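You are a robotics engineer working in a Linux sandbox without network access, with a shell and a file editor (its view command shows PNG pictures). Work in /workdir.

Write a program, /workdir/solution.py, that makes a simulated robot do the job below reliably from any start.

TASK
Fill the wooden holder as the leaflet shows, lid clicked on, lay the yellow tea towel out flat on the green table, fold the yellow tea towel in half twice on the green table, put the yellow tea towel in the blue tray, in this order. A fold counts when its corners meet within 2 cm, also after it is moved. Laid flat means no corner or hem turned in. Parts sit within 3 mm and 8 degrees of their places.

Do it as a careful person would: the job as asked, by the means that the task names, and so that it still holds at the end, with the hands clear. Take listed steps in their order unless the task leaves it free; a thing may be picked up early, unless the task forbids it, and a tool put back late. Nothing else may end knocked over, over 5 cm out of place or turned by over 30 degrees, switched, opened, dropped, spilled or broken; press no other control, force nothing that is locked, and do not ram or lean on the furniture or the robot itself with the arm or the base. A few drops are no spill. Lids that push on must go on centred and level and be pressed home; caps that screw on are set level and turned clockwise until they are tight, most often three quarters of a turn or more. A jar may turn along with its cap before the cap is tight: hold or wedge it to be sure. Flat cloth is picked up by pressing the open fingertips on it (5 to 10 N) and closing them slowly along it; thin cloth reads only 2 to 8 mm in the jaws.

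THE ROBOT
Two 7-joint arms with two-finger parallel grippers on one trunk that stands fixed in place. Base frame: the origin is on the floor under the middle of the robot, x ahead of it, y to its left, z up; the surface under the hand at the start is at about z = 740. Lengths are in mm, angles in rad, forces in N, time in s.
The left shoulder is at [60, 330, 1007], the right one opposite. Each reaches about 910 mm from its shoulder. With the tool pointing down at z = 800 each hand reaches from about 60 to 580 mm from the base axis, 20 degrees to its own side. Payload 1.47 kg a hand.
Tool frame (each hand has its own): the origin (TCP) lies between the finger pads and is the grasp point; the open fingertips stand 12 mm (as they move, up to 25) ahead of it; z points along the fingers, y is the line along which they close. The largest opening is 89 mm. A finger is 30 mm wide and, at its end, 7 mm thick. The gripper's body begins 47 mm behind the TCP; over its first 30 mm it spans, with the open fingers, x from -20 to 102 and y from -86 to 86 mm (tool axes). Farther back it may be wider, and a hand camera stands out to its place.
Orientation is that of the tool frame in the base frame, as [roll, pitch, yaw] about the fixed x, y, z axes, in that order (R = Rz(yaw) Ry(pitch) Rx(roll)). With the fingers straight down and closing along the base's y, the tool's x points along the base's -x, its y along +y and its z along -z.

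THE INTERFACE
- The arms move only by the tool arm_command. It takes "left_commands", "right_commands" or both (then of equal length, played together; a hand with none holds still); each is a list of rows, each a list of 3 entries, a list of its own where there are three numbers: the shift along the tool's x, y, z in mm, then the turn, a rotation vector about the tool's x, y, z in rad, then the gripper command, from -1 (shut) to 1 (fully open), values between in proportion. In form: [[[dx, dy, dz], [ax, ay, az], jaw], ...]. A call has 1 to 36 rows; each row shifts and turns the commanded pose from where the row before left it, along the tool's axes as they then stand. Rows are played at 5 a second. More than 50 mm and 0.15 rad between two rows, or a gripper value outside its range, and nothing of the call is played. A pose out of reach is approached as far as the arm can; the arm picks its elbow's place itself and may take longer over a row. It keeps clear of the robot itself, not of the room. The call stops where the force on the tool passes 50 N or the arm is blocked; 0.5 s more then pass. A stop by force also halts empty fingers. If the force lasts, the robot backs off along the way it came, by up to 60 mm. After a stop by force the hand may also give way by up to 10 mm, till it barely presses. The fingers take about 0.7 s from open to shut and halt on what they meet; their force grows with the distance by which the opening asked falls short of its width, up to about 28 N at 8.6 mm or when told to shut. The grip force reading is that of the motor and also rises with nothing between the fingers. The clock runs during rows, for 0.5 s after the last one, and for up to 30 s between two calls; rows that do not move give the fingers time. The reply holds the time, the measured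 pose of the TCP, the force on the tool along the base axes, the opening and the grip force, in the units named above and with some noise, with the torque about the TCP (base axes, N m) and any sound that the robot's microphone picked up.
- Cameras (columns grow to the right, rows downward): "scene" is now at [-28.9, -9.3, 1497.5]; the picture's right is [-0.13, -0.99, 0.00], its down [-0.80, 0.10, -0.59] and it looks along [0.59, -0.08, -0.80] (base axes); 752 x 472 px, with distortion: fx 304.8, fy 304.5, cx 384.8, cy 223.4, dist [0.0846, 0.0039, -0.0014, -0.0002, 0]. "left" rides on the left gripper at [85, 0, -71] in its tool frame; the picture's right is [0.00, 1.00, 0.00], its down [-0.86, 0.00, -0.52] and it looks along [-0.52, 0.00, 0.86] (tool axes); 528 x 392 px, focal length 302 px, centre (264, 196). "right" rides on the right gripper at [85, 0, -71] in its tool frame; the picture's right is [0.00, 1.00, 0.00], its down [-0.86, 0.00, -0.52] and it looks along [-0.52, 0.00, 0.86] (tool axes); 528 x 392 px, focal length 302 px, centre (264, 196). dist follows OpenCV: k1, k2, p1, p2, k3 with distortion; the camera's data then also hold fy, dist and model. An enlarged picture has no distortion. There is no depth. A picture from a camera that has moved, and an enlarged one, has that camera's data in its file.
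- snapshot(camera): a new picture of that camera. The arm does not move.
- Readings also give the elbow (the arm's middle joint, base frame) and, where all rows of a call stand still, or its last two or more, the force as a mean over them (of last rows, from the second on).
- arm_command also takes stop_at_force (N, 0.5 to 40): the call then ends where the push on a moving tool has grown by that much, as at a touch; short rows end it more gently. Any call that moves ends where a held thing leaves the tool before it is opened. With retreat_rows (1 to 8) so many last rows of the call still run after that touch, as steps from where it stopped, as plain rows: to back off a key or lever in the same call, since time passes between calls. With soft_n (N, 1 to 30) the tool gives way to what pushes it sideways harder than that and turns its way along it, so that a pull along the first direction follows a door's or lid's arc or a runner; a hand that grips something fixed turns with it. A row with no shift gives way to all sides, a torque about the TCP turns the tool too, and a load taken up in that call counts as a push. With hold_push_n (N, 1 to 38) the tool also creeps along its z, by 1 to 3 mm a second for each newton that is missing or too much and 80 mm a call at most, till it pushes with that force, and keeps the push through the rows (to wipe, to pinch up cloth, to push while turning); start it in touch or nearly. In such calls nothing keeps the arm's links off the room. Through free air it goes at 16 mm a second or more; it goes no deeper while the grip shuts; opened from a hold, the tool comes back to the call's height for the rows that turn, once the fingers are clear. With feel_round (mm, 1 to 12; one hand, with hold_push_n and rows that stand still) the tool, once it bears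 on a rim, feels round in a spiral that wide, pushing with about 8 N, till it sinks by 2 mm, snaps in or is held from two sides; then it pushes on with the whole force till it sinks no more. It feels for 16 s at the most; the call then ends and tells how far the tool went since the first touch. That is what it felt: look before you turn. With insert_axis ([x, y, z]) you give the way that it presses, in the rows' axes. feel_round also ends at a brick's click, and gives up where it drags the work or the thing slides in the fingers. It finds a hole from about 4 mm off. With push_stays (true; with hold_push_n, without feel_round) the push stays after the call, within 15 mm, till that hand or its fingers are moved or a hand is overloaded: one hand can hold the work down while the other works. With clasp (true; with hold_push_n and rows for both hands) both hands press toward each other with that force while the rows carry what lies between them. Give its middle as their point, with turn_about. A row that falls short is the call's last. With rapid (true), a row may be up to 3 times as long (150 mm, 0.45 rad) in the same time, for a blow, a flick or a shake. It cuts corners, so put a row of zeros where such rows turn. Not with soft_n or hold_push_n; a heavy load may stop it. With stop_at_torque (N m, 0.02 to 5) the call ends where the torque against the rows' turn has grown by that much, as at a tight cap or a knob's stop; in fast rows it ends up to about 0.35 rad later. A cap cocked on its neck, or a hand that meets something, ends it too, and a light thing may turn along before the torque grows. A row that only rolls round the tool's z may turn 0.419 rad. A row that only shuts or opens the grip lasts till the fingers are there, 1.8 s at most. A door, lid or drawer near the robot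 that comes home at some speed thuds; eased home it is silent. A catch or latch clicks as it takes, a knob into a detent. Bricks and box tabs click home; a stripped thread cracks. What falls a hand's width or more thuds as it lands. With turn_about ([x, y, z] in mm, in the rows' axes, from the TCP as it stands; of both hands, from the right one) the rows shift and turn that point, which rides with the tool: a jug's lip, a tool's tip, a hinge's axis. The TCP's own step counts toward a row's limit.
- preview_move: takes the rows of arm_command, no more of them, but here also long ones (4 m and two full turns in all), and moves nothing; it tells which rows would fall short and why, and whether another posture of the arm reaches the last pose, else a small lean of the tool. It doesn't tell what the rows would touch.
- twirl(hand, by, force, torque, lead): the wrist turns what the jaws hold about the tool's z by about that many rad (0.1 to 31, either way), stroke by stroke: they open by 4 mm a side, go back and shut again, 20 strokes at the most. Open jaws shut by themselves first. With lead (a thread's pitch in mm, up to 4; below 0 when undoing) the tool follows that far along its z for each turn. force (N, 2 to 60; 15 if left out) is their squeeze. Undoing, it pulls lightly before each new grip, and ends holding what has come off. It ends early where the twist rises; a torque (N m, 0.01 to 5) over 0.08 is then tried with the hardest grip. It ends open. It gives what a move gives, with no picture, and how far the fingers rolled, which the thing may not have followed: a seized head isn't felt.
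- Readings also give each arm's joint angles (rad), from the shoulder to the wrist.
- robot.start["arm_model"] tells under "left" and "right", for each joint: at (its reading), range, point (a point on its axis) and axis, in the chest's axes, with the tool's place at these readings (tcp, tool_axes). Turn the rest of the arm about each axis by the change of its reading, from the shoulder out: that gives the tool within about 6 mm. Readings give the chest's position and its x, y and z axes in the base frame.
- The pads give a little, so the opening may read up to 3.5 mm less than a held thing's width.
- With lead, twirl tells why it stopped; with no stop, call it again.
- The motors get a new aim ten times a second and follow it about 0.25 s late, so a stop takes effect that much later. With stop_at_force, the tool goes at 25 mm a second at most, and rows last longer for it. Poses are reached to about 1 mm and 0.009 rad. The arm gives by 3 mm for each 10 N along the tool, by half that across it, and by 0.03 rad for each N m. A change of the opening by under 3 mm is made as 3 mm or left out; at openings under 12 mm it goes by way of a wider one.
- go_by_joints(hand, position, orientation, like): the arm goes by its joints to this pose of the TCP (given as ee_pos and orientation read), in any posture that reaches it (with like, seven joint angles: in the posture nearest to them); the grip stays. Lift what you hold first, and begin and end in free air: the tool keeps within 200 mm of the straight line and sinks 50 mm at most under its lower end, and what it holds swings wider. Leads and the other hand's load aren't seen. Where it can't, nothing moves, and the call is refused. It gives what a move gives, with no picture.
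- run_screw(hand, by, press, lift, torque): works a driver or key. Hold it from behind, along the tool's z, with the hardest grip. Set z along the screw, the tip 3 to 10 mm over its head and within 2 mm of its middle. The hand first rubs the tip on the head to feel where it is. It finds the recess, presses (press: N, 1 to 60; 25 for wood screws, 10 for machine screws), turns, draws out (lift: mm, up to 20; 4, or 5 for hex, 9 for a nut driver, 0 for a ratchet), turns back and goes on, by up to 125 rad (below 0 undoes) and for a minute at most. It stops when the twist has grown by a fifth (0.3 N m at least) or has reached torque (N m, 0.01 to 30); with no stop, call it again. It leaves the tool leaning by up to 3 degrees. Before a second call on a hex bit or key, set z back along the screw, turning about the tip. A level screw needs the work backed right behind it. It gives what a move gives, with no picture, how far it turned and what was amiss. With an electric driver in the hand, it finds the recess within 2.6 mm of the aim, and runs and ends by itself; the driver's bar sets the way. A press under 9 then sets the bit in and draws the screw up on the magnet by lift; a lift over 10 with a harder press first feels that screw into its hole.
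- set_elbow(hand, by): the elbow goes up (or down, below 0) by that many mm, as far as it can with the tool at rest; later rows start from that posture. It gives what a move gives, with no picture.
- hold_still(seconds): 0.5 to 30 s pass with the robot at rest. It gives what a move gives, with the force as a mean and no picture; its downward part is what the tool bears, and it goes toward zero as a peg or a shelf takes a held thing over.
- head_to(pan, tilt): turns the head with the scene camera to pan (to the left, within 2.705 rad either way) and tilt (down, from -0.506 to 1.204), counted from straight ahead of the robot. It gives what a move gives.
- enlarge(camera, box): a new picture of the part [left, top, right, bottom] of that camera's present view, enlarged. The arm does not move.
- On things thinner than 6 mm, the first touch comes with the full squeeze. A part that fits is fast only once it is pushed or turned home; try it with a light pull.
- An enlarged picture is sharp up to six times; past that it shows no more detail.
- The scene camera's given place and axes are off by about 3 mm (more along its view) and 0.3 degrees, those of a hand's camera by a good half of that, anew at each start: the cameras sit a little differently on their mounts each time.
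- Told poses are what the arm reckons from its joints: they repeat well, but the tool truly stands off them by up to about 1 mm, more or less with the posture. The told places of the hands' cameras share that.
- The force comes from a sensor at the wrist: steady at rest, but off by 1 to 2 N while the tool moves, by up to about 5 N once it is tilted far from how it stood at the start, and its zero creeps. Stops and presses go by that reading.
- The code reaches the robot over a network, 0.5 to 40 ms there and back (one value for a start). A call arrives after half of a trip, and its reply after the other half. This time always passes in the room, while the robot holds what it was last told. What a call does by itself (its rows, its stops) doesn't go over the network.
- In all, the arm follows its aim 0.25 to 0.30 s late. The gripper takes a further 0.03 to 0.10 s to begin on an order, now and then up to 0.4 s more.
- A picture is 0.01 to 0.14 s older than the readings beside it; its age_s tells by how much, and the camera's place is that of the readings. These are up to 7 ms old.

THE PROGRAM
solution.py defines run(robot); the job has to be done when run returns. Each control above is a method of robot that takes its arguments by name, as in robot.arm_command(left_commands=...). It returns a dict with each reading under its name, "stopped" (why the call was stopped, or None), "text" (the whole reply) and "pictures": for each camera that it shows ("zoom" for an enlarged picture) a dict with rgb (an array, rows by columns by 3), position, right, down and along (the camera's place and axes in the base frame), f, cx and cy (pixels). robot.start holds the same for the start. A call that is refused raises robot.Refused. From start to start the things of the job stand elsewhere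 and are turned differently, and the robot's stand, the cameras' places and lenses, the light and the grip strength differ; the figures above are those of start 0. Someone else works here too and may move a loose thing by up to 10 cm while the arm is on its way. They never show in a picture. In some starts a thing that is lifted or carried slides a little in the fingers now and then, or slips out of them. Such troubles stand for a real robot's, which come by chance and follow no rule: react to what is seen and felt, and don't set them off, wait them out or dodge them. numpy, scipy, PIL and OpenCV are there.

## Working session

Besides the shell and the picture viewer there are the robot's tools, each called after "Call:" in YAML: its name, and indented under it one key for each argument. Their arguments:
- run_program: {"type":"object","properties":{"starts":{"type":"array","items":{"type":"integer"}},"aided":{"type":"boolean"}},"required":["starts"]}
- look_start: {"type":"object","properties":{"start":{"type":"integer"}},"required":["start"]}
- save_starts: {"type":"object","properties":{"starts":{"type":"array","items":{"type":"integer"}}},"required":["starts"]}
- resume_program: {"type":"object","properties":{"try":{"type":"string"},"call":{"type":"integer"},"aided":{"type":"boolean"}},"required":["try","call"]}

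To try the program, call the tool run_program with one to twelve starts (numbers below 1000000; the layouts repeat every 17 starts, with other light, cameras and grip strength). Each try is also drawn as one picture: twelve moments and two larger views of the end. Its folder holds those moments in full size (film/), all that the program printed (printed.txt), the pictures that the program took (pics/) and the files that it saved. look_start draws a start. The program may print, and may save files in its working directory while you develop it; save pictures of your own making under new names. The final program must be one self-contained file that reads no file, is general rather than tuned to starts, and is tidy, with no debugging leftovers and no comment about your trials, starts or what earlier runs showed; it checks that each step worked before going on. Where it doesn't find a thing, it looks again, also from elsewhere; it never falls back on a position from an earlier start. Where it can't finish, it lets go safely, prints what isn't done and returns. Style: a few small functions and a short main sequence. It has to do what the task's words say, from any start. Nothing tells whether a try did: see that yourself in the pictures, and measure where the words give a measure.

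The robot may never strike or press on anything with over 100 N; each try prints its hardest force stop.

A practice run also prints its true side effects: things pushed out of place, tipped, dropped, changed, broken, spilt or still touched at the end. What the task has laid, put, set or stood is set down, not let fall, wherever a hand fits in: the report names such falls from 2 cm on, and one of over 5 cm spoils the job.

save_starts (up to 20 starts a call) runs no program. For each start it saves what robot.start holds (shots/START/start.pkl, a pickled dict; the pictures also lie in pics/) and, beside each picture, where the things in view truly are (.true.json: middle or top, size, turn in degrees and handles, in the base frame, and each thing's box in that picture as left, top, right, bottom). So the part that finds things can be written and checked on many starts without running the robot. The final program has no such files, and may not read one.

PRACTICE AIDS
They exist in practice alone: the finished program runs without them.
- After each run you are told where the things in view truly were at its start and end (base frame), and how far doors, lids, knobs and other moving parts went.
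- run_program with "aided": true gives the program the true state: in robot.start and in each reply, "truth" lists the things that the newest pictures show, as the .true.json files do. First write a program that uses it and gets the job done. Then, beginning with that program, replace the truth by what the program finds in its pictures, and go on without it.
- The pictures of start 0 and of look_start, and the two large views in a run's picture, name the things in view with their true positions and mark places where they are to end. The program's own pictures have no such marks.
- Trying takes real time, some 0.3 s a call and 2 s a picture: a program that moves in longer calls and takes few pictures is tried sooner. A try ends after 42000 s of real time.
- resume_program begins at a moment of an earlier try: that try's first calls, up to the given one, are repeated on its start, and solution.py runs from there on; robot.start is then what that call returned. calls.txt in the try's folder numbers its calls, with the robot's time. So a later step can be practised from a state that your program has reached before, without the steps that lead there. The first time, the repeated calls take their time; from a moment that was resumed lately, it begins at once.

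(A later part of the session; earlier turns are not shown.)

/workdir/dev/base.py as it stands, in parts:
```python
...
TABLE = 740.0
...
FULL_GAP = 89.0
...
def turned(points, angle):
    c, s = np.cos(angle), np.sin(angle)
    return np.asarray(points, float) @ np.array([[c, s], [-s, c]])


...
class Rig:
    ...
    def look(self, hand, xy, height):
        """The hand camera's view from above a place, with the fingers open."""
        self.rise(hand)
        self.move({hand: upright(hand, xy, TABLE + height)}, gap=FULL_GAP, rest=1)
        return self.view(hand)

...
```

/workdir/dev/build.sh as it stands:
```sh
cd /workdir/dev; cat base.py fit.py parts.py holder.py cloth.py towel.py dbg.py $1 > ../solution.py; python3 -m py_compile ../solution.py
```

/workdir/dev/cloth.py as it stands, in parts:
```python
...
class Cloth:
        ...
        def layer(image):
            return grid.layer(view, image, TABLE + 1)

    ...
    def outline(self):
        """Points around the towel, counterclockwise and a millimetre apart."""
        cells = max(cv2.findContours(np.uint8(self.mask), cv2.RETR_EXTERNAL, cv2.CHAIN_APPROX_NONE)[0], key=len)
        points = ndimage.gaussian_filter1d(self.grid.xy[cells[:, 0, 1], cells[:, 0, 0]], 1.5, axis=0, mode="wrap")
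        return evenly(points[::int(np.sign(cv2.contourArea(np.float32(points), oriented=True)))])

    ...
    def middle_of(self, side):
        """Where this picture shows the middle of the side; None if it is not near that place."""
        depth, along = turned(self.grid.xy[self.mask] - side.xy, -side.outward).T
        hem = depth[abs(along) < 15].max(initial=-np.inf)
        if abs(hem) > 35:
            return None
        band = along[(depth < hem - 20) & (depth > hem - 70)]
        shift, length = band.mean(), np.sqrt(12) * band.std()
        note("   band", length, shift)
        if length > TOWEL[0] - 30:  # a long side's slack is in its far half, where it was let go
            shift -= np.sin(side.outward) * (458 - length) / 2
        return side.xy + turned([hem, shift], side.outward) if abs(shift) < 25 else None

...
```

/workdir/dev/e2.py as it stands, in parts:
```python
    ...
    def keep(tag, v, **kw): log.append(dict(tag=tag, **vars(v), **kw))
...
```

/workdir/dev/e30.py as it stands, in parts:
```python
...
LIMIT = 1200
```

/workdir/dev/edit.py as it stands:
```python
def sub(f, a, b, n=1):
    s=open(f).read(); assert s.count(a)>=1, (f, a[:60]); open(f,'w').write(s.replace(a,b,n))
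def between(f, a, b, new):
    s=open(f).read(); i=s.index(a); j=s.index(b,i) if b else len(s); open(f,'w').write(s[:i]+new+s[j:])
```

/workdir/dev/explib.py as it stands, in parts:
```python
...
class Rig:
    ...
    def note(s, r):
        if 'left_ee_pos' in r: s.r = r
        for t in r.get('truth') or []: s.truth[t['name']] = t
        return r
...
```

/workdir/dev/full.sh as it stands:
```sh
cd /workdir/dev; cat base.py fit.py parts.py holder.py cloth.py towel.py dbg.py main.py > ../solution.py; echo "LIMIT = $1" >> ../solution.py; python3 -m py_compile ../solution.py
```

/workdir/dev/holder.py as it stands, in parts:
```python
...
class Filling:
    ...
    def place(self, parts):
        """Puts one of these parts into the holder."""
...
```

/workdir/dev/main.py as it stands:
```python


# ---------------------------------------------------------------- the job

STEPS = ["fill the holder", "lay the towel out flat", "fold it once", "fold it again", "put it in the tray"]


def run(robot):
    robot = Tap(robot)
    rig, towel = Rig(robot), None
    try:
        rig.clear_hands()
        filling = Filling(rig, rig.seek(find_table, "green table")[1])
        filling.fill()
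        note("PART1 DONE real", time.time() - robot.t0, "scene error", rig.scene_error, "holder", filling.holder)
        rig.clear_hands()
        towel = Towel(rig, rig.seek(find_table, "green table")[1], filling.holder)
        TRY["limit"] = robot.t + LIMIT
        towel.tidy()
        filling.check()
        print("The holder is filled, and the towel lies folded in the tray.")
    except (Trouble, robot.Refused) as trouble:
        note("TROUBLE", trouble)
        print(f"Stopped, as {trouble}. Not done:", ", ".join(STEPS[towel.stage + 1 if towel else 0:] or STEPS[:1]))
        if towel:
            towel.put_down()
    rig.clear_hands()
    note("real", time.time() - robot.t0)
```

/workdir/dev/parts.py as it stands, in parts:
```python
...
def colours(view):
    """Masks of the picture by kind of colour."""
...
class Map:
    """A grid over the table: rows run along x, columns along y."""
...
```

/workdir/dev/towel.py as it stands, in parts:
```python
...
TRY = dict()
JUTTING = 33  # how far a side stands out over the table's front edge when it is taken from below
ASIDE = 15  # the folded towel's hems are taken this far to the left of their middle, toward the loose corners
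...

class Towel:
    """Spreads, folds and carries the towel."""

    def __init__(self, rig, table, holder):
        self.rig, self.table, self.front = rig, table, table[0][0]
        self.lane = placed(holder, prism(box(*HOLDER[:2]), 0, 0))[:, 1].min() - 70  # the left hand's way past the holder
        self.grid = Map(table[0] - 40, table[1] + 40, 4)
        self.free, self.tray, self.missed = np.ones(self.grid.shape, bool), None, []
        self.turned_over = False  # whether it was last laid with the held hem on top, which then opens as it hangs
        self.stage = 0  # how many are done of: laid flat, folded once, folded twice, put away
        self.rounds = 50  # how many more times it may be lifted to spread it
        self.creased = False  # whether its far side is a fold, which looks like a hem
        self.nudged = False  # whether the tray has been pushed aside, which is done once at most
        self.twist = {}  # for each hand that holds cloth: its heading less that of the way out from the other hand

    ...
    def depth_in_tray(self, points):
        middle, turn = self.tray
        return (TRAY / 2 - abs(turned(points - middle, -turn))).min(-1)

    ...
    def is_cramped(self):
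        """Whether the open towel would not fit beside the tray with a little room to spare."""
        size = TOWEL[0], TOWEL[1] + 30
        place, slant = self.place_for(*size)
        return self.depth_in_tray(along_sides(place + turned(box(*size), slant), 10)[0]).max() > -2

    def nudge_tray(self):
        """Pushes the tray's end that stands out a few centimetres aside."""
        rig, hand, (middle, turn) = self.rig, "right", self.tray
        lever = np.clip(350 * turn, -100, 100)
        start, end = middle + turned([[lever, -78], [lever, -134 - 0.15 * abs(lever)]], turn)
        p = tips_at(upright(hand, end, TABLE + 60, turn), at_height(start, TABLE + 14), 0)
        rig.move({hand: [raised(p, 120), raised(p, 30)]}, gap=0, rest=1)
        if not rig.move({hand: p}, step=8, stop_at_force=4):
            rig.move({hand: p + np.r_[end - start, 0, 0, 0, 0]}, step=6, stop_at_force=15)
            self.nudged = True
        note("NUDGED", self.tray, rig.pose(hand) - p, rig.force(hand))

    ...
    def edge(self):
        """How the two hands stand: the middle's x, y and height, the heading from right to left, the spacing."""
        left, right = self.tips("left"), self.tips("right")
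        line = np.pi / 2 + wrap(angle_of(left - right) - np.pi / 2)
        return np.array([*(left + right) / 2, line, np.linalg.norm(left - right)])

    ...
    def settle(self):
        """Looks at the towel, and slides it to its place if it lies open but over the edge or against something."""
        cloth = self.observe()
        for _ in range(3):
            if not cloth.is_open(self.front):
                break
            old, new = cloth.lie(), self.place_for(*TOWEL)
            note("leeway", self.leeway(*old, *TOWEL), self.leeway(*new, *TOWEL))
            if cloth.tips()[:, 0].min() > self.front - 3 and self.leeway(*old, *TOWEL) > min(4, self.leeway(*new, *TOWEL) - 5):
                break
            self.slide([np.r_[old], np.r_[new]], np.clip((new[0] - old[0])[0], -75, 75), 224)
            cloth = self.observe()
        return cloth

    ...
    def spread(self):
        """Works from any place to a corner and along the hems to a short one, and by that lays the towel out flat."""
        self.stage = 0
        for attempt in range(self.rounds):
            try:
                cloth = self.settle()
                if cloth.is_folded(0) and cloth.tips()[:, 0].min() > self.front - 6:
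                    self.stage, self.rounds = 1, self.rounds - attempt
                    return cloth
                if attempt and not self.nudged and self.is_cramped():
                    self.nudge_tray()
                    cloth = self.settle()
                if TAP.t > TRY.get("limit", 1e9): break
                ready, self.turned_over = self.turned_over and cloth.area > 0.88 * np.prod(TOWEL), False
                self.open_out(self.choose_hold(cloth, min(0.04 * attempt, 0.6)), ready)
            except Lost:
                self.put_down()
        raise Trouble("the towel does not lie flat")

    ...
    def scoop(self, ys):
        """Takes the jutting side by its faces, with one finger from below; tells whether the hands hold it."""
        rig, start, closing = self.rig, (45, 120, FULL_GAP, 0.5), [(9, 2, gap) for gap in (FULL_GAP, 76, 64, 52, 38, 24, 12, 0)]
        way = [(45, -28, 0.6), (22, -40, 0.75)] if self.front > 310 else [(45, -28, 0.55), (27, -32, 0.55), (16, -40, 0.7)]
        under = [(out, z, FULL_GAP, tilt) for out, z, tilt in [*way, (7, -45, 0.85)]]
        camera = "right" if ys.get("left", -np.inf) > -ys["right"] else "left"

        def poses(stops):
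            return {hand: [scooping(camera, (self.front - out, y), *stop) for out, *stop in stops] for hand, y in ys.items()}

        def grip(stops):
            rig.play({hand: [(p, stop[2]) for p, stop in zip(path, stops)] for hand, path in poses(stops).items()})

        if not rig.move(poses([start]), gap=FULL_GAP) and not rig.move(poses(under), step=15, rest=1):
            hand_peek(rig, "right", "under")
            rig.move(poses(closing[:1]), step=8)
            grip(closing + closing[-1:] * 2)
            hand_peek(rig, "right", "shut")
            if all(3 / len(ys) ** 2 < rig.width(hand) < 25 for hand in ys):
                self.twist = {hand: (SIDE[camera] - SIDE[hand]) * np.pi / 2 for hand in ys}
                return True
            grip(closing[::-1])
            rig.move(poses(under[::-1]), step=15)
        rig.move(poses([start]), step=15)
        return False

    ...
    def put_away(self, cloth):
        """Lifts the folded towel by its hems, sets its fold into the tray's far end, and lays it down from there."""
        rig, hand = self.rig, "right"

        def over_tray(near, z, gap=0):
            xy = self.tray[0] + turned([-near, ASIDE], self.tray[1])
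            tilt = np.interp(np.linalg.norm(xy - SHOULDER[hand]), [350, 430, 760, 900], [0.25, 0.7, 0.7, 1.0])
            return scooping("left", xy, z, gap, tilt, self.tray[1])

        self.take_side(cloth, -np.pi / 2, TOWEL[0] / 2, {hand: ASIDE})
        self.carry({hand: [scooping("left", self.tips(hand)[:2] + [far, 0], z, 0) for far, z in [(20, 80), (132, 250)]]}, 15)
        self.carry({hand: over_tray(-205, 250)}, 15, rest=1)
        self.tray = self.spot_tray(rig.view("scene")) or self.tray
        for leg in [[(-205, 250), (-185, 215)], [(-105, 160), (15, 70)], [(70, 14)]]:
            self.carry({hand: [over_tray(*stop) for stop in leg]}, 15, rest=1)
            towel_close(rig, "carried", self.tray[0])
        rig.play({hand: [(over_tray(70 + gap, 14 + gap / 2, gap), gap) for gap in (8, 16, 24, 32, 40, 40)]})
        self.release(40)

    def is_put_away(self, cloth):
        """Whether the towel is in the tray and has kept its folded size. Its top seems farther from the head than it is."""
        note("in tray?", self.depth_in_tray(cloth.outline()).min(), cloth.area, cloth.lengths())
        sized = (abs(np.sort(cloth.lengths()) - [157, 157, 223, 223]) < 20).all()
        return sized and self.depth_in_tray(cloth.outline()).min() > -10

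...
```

View /workdir/view/m.png

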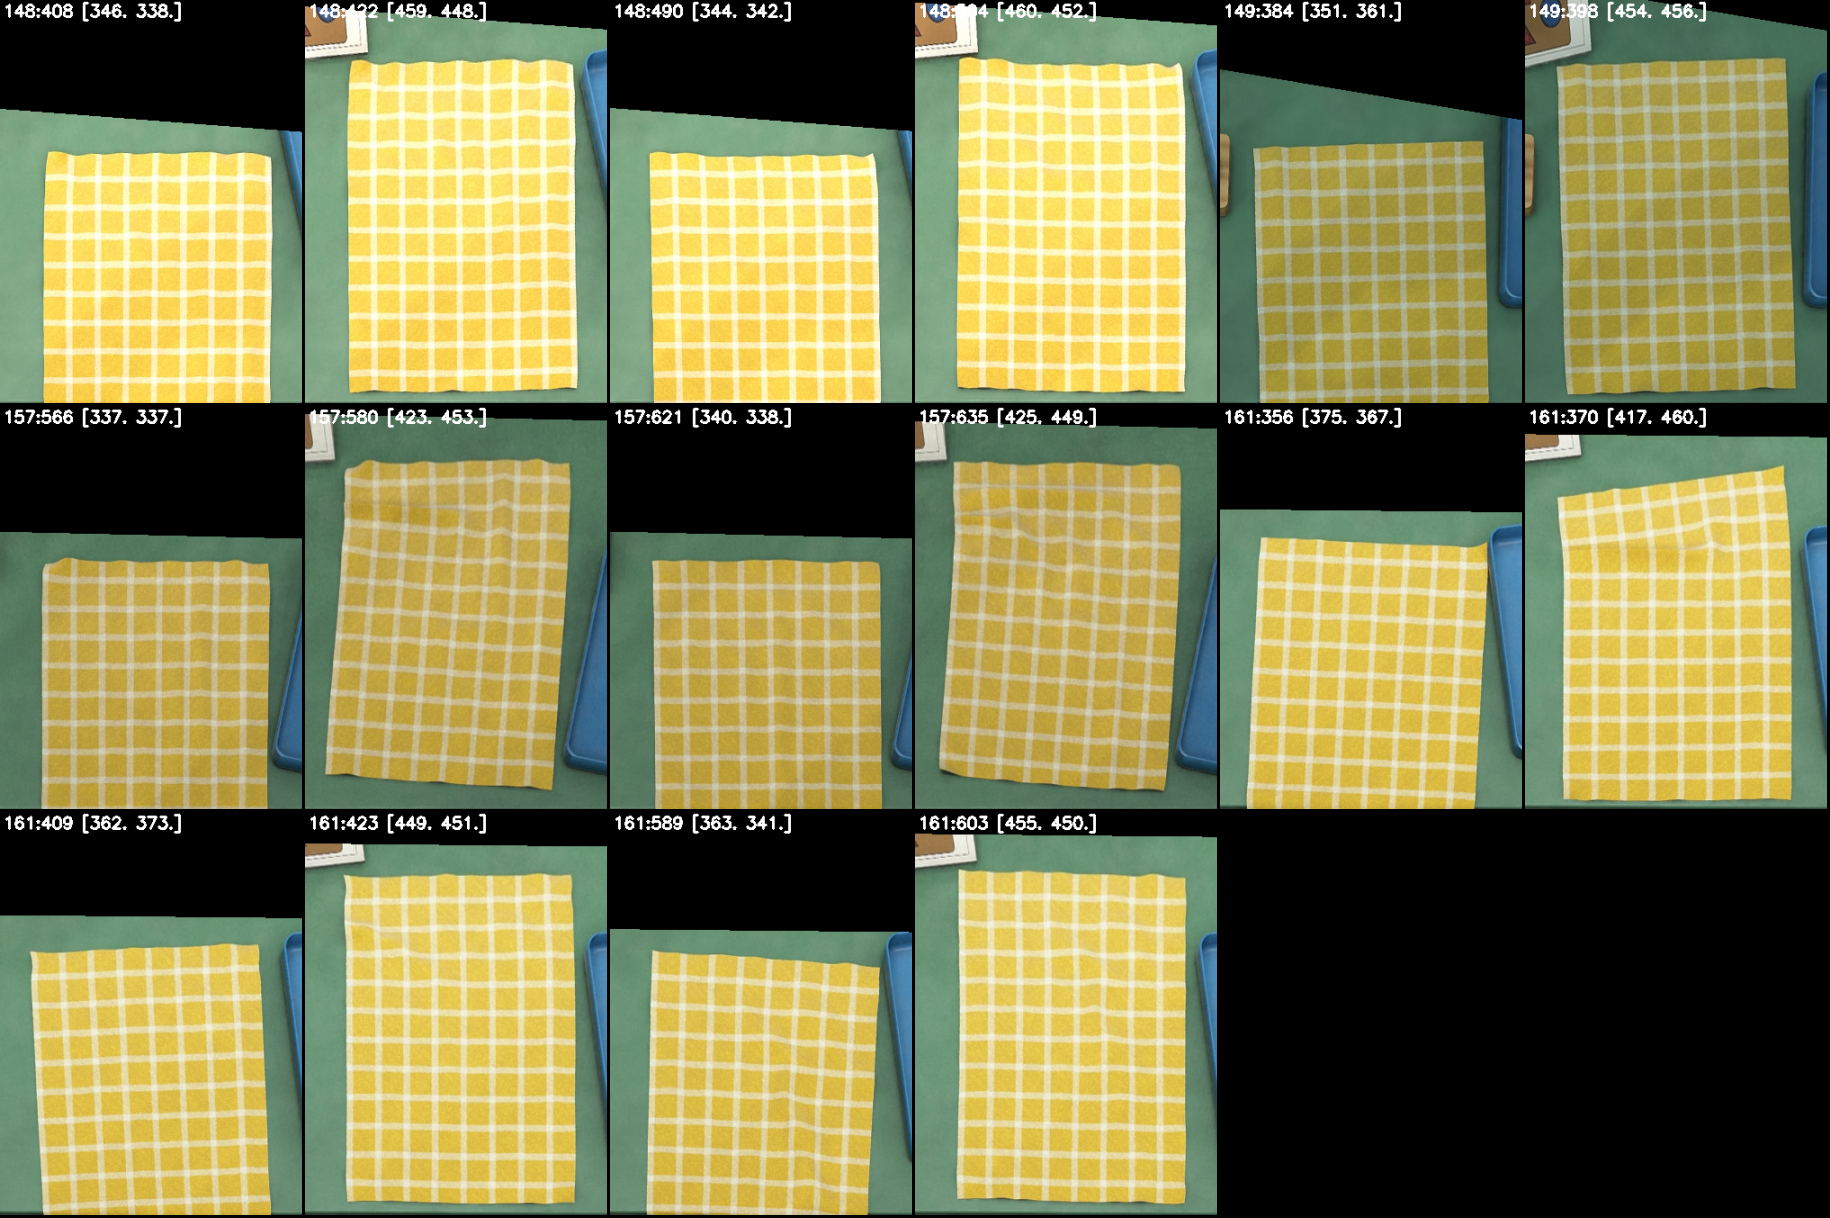

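```bash
cd /workdir/dev; cp towel.py towel18.py; cp cloth.py cloth18.py; python3 - <<'E'
from edit import *
T='towel.py'; C='cloth.py'
sub(T,'JUTTING = 33','JUTTING = 31')
sub(T,'''class Towel:
''','''def find_front(rig, guess):
    """The x of the table's front edge. A hand's camera sees it from the table's side, against the floor."""
    grid, view = Map((guess - 20, 180), (guess + 20, 420), 0.5), rig.look("left", (guess + 50, 300), 200)
    green = grid.layer(view, colours(view)["green"], TABLE) > 0.5
    front = guess + 20 - grid.cell * np.percentile(green.sum(0), 70)
    note("FRONT", guess, front, guess + 20 - grid.cell * np.percentile(green.sum(0), [5, 50, 95]))
    keep("front", view)
    return front if abs(front - guess) < 12 else guess


class Towel:
''')
sub(T,'rig, table, table[0][0]\n','rig, table, find_front(rig, table[0][0] + 3)\n')
sub(T,'self.rounds = 50','self.rounds = 100')
sub(T,'''        self.nudged = False  # whether the tray has been pushed aside, which is done once at most
''','''        self.nudged = []  # the places from which the tray has been pushed aside
''')
sub(T,'''        """Whether the open towel would not fit beside the tray with a little room to spare."""
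''','''        """Whether the open towel would not fit beside the tray, which has not yet been pushed from about its place."""
        if any(np.linalg.norm(self.tray[0] - place) < 60 for place in self.nudged):
            return False
''')
sub(T,'self.nudged = True','self.nudged.append(middle)')
sub(T,'if attempt and not self.nudged and self.is_cramped():','if attempt and self.is_cramped():')
sub(T,'np.clip((new[0] - old[0])[0], -75, 75), 224)','np.clip(1.5 * (new[0] - old[0])[0], -75, min(150, 815 - new[0][0])), 224)')
between(T,'        rig, start, closing = self.rig, (45, 120','        camera = "right" if ys','''        rig, near_table = self.rig, self.front < 310
        less = 0.15 * (len(ys) == 2 and not near_table)  # less tilt keeps the two elbows off the trunk
        way = [(47, -28, 0.55), (29, -32, 0.55), (18, -40, 0.7)] if near_table else [(47, -28, 0.6), (24, -40, 0.75)]
        start, *under = [(out, z + 40 * less, FULL_GAP, tilt - less) for out, z, tilt in [(47, 120, 0.5), *way, (9, -45, 0.85)]]
        closing = [(11, 2, gap, 0.7 - less) for gap in (FULL_GAP, 76, 64, 52, 38, 24, 12, 0)]
''')
between(C,'        shift, length = band.mean()','        return side.xy + turned([hem','''        shift = band.mean() - 5 * np.sin(side.outward)  # the far half is a little slack from being slid
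        note("   band", np.sqrt(12) * band.std(), shift)
''')
sub(T,'[(-105, 160), (15, 70)], [(70, 14)]]','[(-105, 160), (22, 70)], [(80, 14)]]')
sub(T,'over_tray(70 + gap,','over_tray(80 + gap,')
sub(T,'self.depth_in_tray(cloth.outline()).min() > -10','self.depth_in_tray(cloth.outline()).min() > -15')
E
grep -n "self.front" towel.py | cut -c1-170; python3 lint.py | grep -v used; sed -n 1,70p parts.py
```

```text
104:        self.rig, self.table, self.front = rig, table, find_front(rig, table[0][0] + 3)
160:        return Cloth(view, np.maximum(low, [self.front - 10, -np.inf]), high)
169:        middles = Map((14, -250), (94, 250), 5).xy.reshape(-1, 2) + [self.front + length / 2, 0]
277:        if any(self.tips(hand)[2] > 60 or self.tips(hand)[0] < self.front for hand in self.twist):
283:                stops = [(self.tips(hand)[:2], 480), ((self.front + 300, own), 480), ((self.front + 150, own), 30)]
293:        cramped = self.grid.value(self.clear, fingers).min() < 13 or fingers[:, 0].min() < self.front + 6
380:        spacing, high = max(spacing - 8, 180 * stretch), [self.front + 130, min(self.lane - 140, -40), HIGH, np.pi / 2]
394:        start, end = middle - (middle[0] - self.front + 70) / ahead[0] * ahead, middle + (length / 2 - 28) * ahead
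407:        brink = middle - (middle[0] - self.front) / ahead[0] * ahead
408:        end = (-70, -15) if self.front > 310 else (-55, 25)  # the trunk leaves less room before a near table
436:            if not cloth.is_open(self.front):
440:            if cloth.tips()[:, 0].min() > self.front - 3 and self.leeway(*old, *TOWEL) > min(4, self.leeway(*new, *TOWEL) - 5):
464:        left = np.array([self.front + 300, min(lane, self.lane)])
476:                if cloth.is_folded(0) and cloth.tips()[:, 0].min() > self.front - 6:
537:        old, goals = cloth.tips().mean(0), np.array([[self.front + TOWEL[1] / 2 - JUTTING, y] for y in range(-120, 121, 5)])
540:        goal = goals[np.argmax(worth - 0.1 * awkward - 100 * (awkward > 0.7 * (self.front - 255)))]
541:        pivots = Map((self.front + 130, -150), (self.front + 175, 150), 5).xy.reshape(-1, 2)
559:        rig, near_table = self.rig, self.front < 310
567:            return {hand: [scooping(camera, (self.front - out, y), *stop) for out, *stop in stops] for hand, y in ys.items()}
593:            goal = np.array([self.front + length / 2 - JUTTING, max(middle[1], -140 - offsets["right"])])
594:            note("jutting?", middle, middle - goal, turn, self.front)
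597:            elif self.scoop({hand: middle[1] - turn * (middle[0] - self.front) + y for hand, y in offsets.items()}):
608:        held = {hand: self.front - (middle + turned([-TOWEL[1] / 2, y], turn))[0] for hand, y in offsets.items()}
616:        if any(abs(xy[0] + 2 * held[hand] - self.front - TOWEL[1]) > 25 for hand, xy in ends.items()):


# ---------------------------------------------------------------- maps of the table

TABLE_TINT = np.float32([-0.32, -0.21])
TABLE_THICKNESS = 35.0


def tints(view):
    """Each pixel's red and blue against its green, on a log scale, with the camera's colour cast taken out."""
    logs = np.log(cv2.GaussianBlur(view.rgb.astype(np.float32), (0, 0), 0.7) + 6)
    tint = logs[..., [0, 2]] - logs[..., [1]]
    table = (abs(tint - TABLE_TINT) < 0.16).all(-1)
    if table.mean() > 0.05:
        tint += TABLE_TINT - np.median(tint[table], axis=0)
    return tint[..., 0], tint[..., 1]


def colours(view):
    """Masks of the picture by kind of colour."""
    red, blue = tints(view)
    return {"green": (red < -0.14) & (blue < 0.05), "red": red > 0.55, "blue": (red < -0.15) & (blue > 0.15),
            "warm": (red > 0) & (red < 0.5) & (blue < -0.22), "reddish": red > 0.05,
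            "pink": (red > 0.17) & (blue > -0.25), "pale": (red > -0.14) & (red < 0.2) & (blue > -0.25),
            "yellow": (red > -0.05) & (red < 0.45) & (blue + red < -0.33)}


class Map:
    """A grid over the table: rows run along x, columns along y."""

    def __init__(self, low, high, cell):
        self.low, self.cell = np.array(low, float), cell
        self.shape = tuple(np.ceil((np.array(high) - self.low) / cell).astype(int))
        self.xy = self.low + cell * np.indices(self.shape).transpose(1, 2, 0)

    def layer(self, view, image, z):
        """The image laid onto the level z; 0 where the picture does not reach."""
        return np.nan_to_num(sample(image, view.pixels(at_height(self.xy, z))))

    def value(self, layer, points):
        cells = (np.asarray(points) - self.low) / self.cell
        return ndimage.map_coordinates(np.float32(layer), np.moveaxis(cells, -1, 0), order=1, mode="nearest")

    def filled(self, outline):
        cells = (cv2.convexHull(np.float32(outline))[:, 0] - self.low) / self.cell
        return cv2.fillConvexPoly(np.zeros(self.shape, np.uint8), np.int32(cells[:, ::-1].round()), 1) > 0

    def mean_in(self, layer, inside, radius):
        """At each cell, the mean of the layer over the offsets for which inside(offsets) holds."""
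        n = int(radius / self.cell) + 1
        kernel = np.float32(inside(self.cell * (np.indices((2 * n + 1,) * 2).transpose(1, 2, 0) - n)))
        return cv2.filter2D(layer, -1, kernel / kernel.sum(), borderType=cv2.BORDER_CONSTANT)

    def ring_mean(self, layer, inner, outer):
        return self.mean_in(layer, lambda d: (np.hypot(*d.T).T >= inner) & (np.hypot(*d.T).T <= outer), outer)

    def peaks(self, score, least, apart):
        """Places of the local maxima, best first."""
        places, score = [], score.copy()
        while score.max() > least:
            places.append(self.xy[np.unravel_index(score.argmax(), self.shape)])
            score[np.linalg.norm(self.xy - places[-1], axis=-1) < apart] = least
        return places


def largest_patch(mask):
    labels, count = ndimage.label(mask)
    return labels == 1 + np.bincount(labels.ravel(), minlength=2)[1:].argmax() if count else mask
```

```bash
cd /workdir/dev; python3 - <<'E'
from edit import *
sub('main.py','TRY["limit"] = robot.t + LIMIT','TRY["limit"] = robot.t + LIMIT if robot.truth else 1e9')
E
sh full.sh 1300
```

```text
(no output)
```

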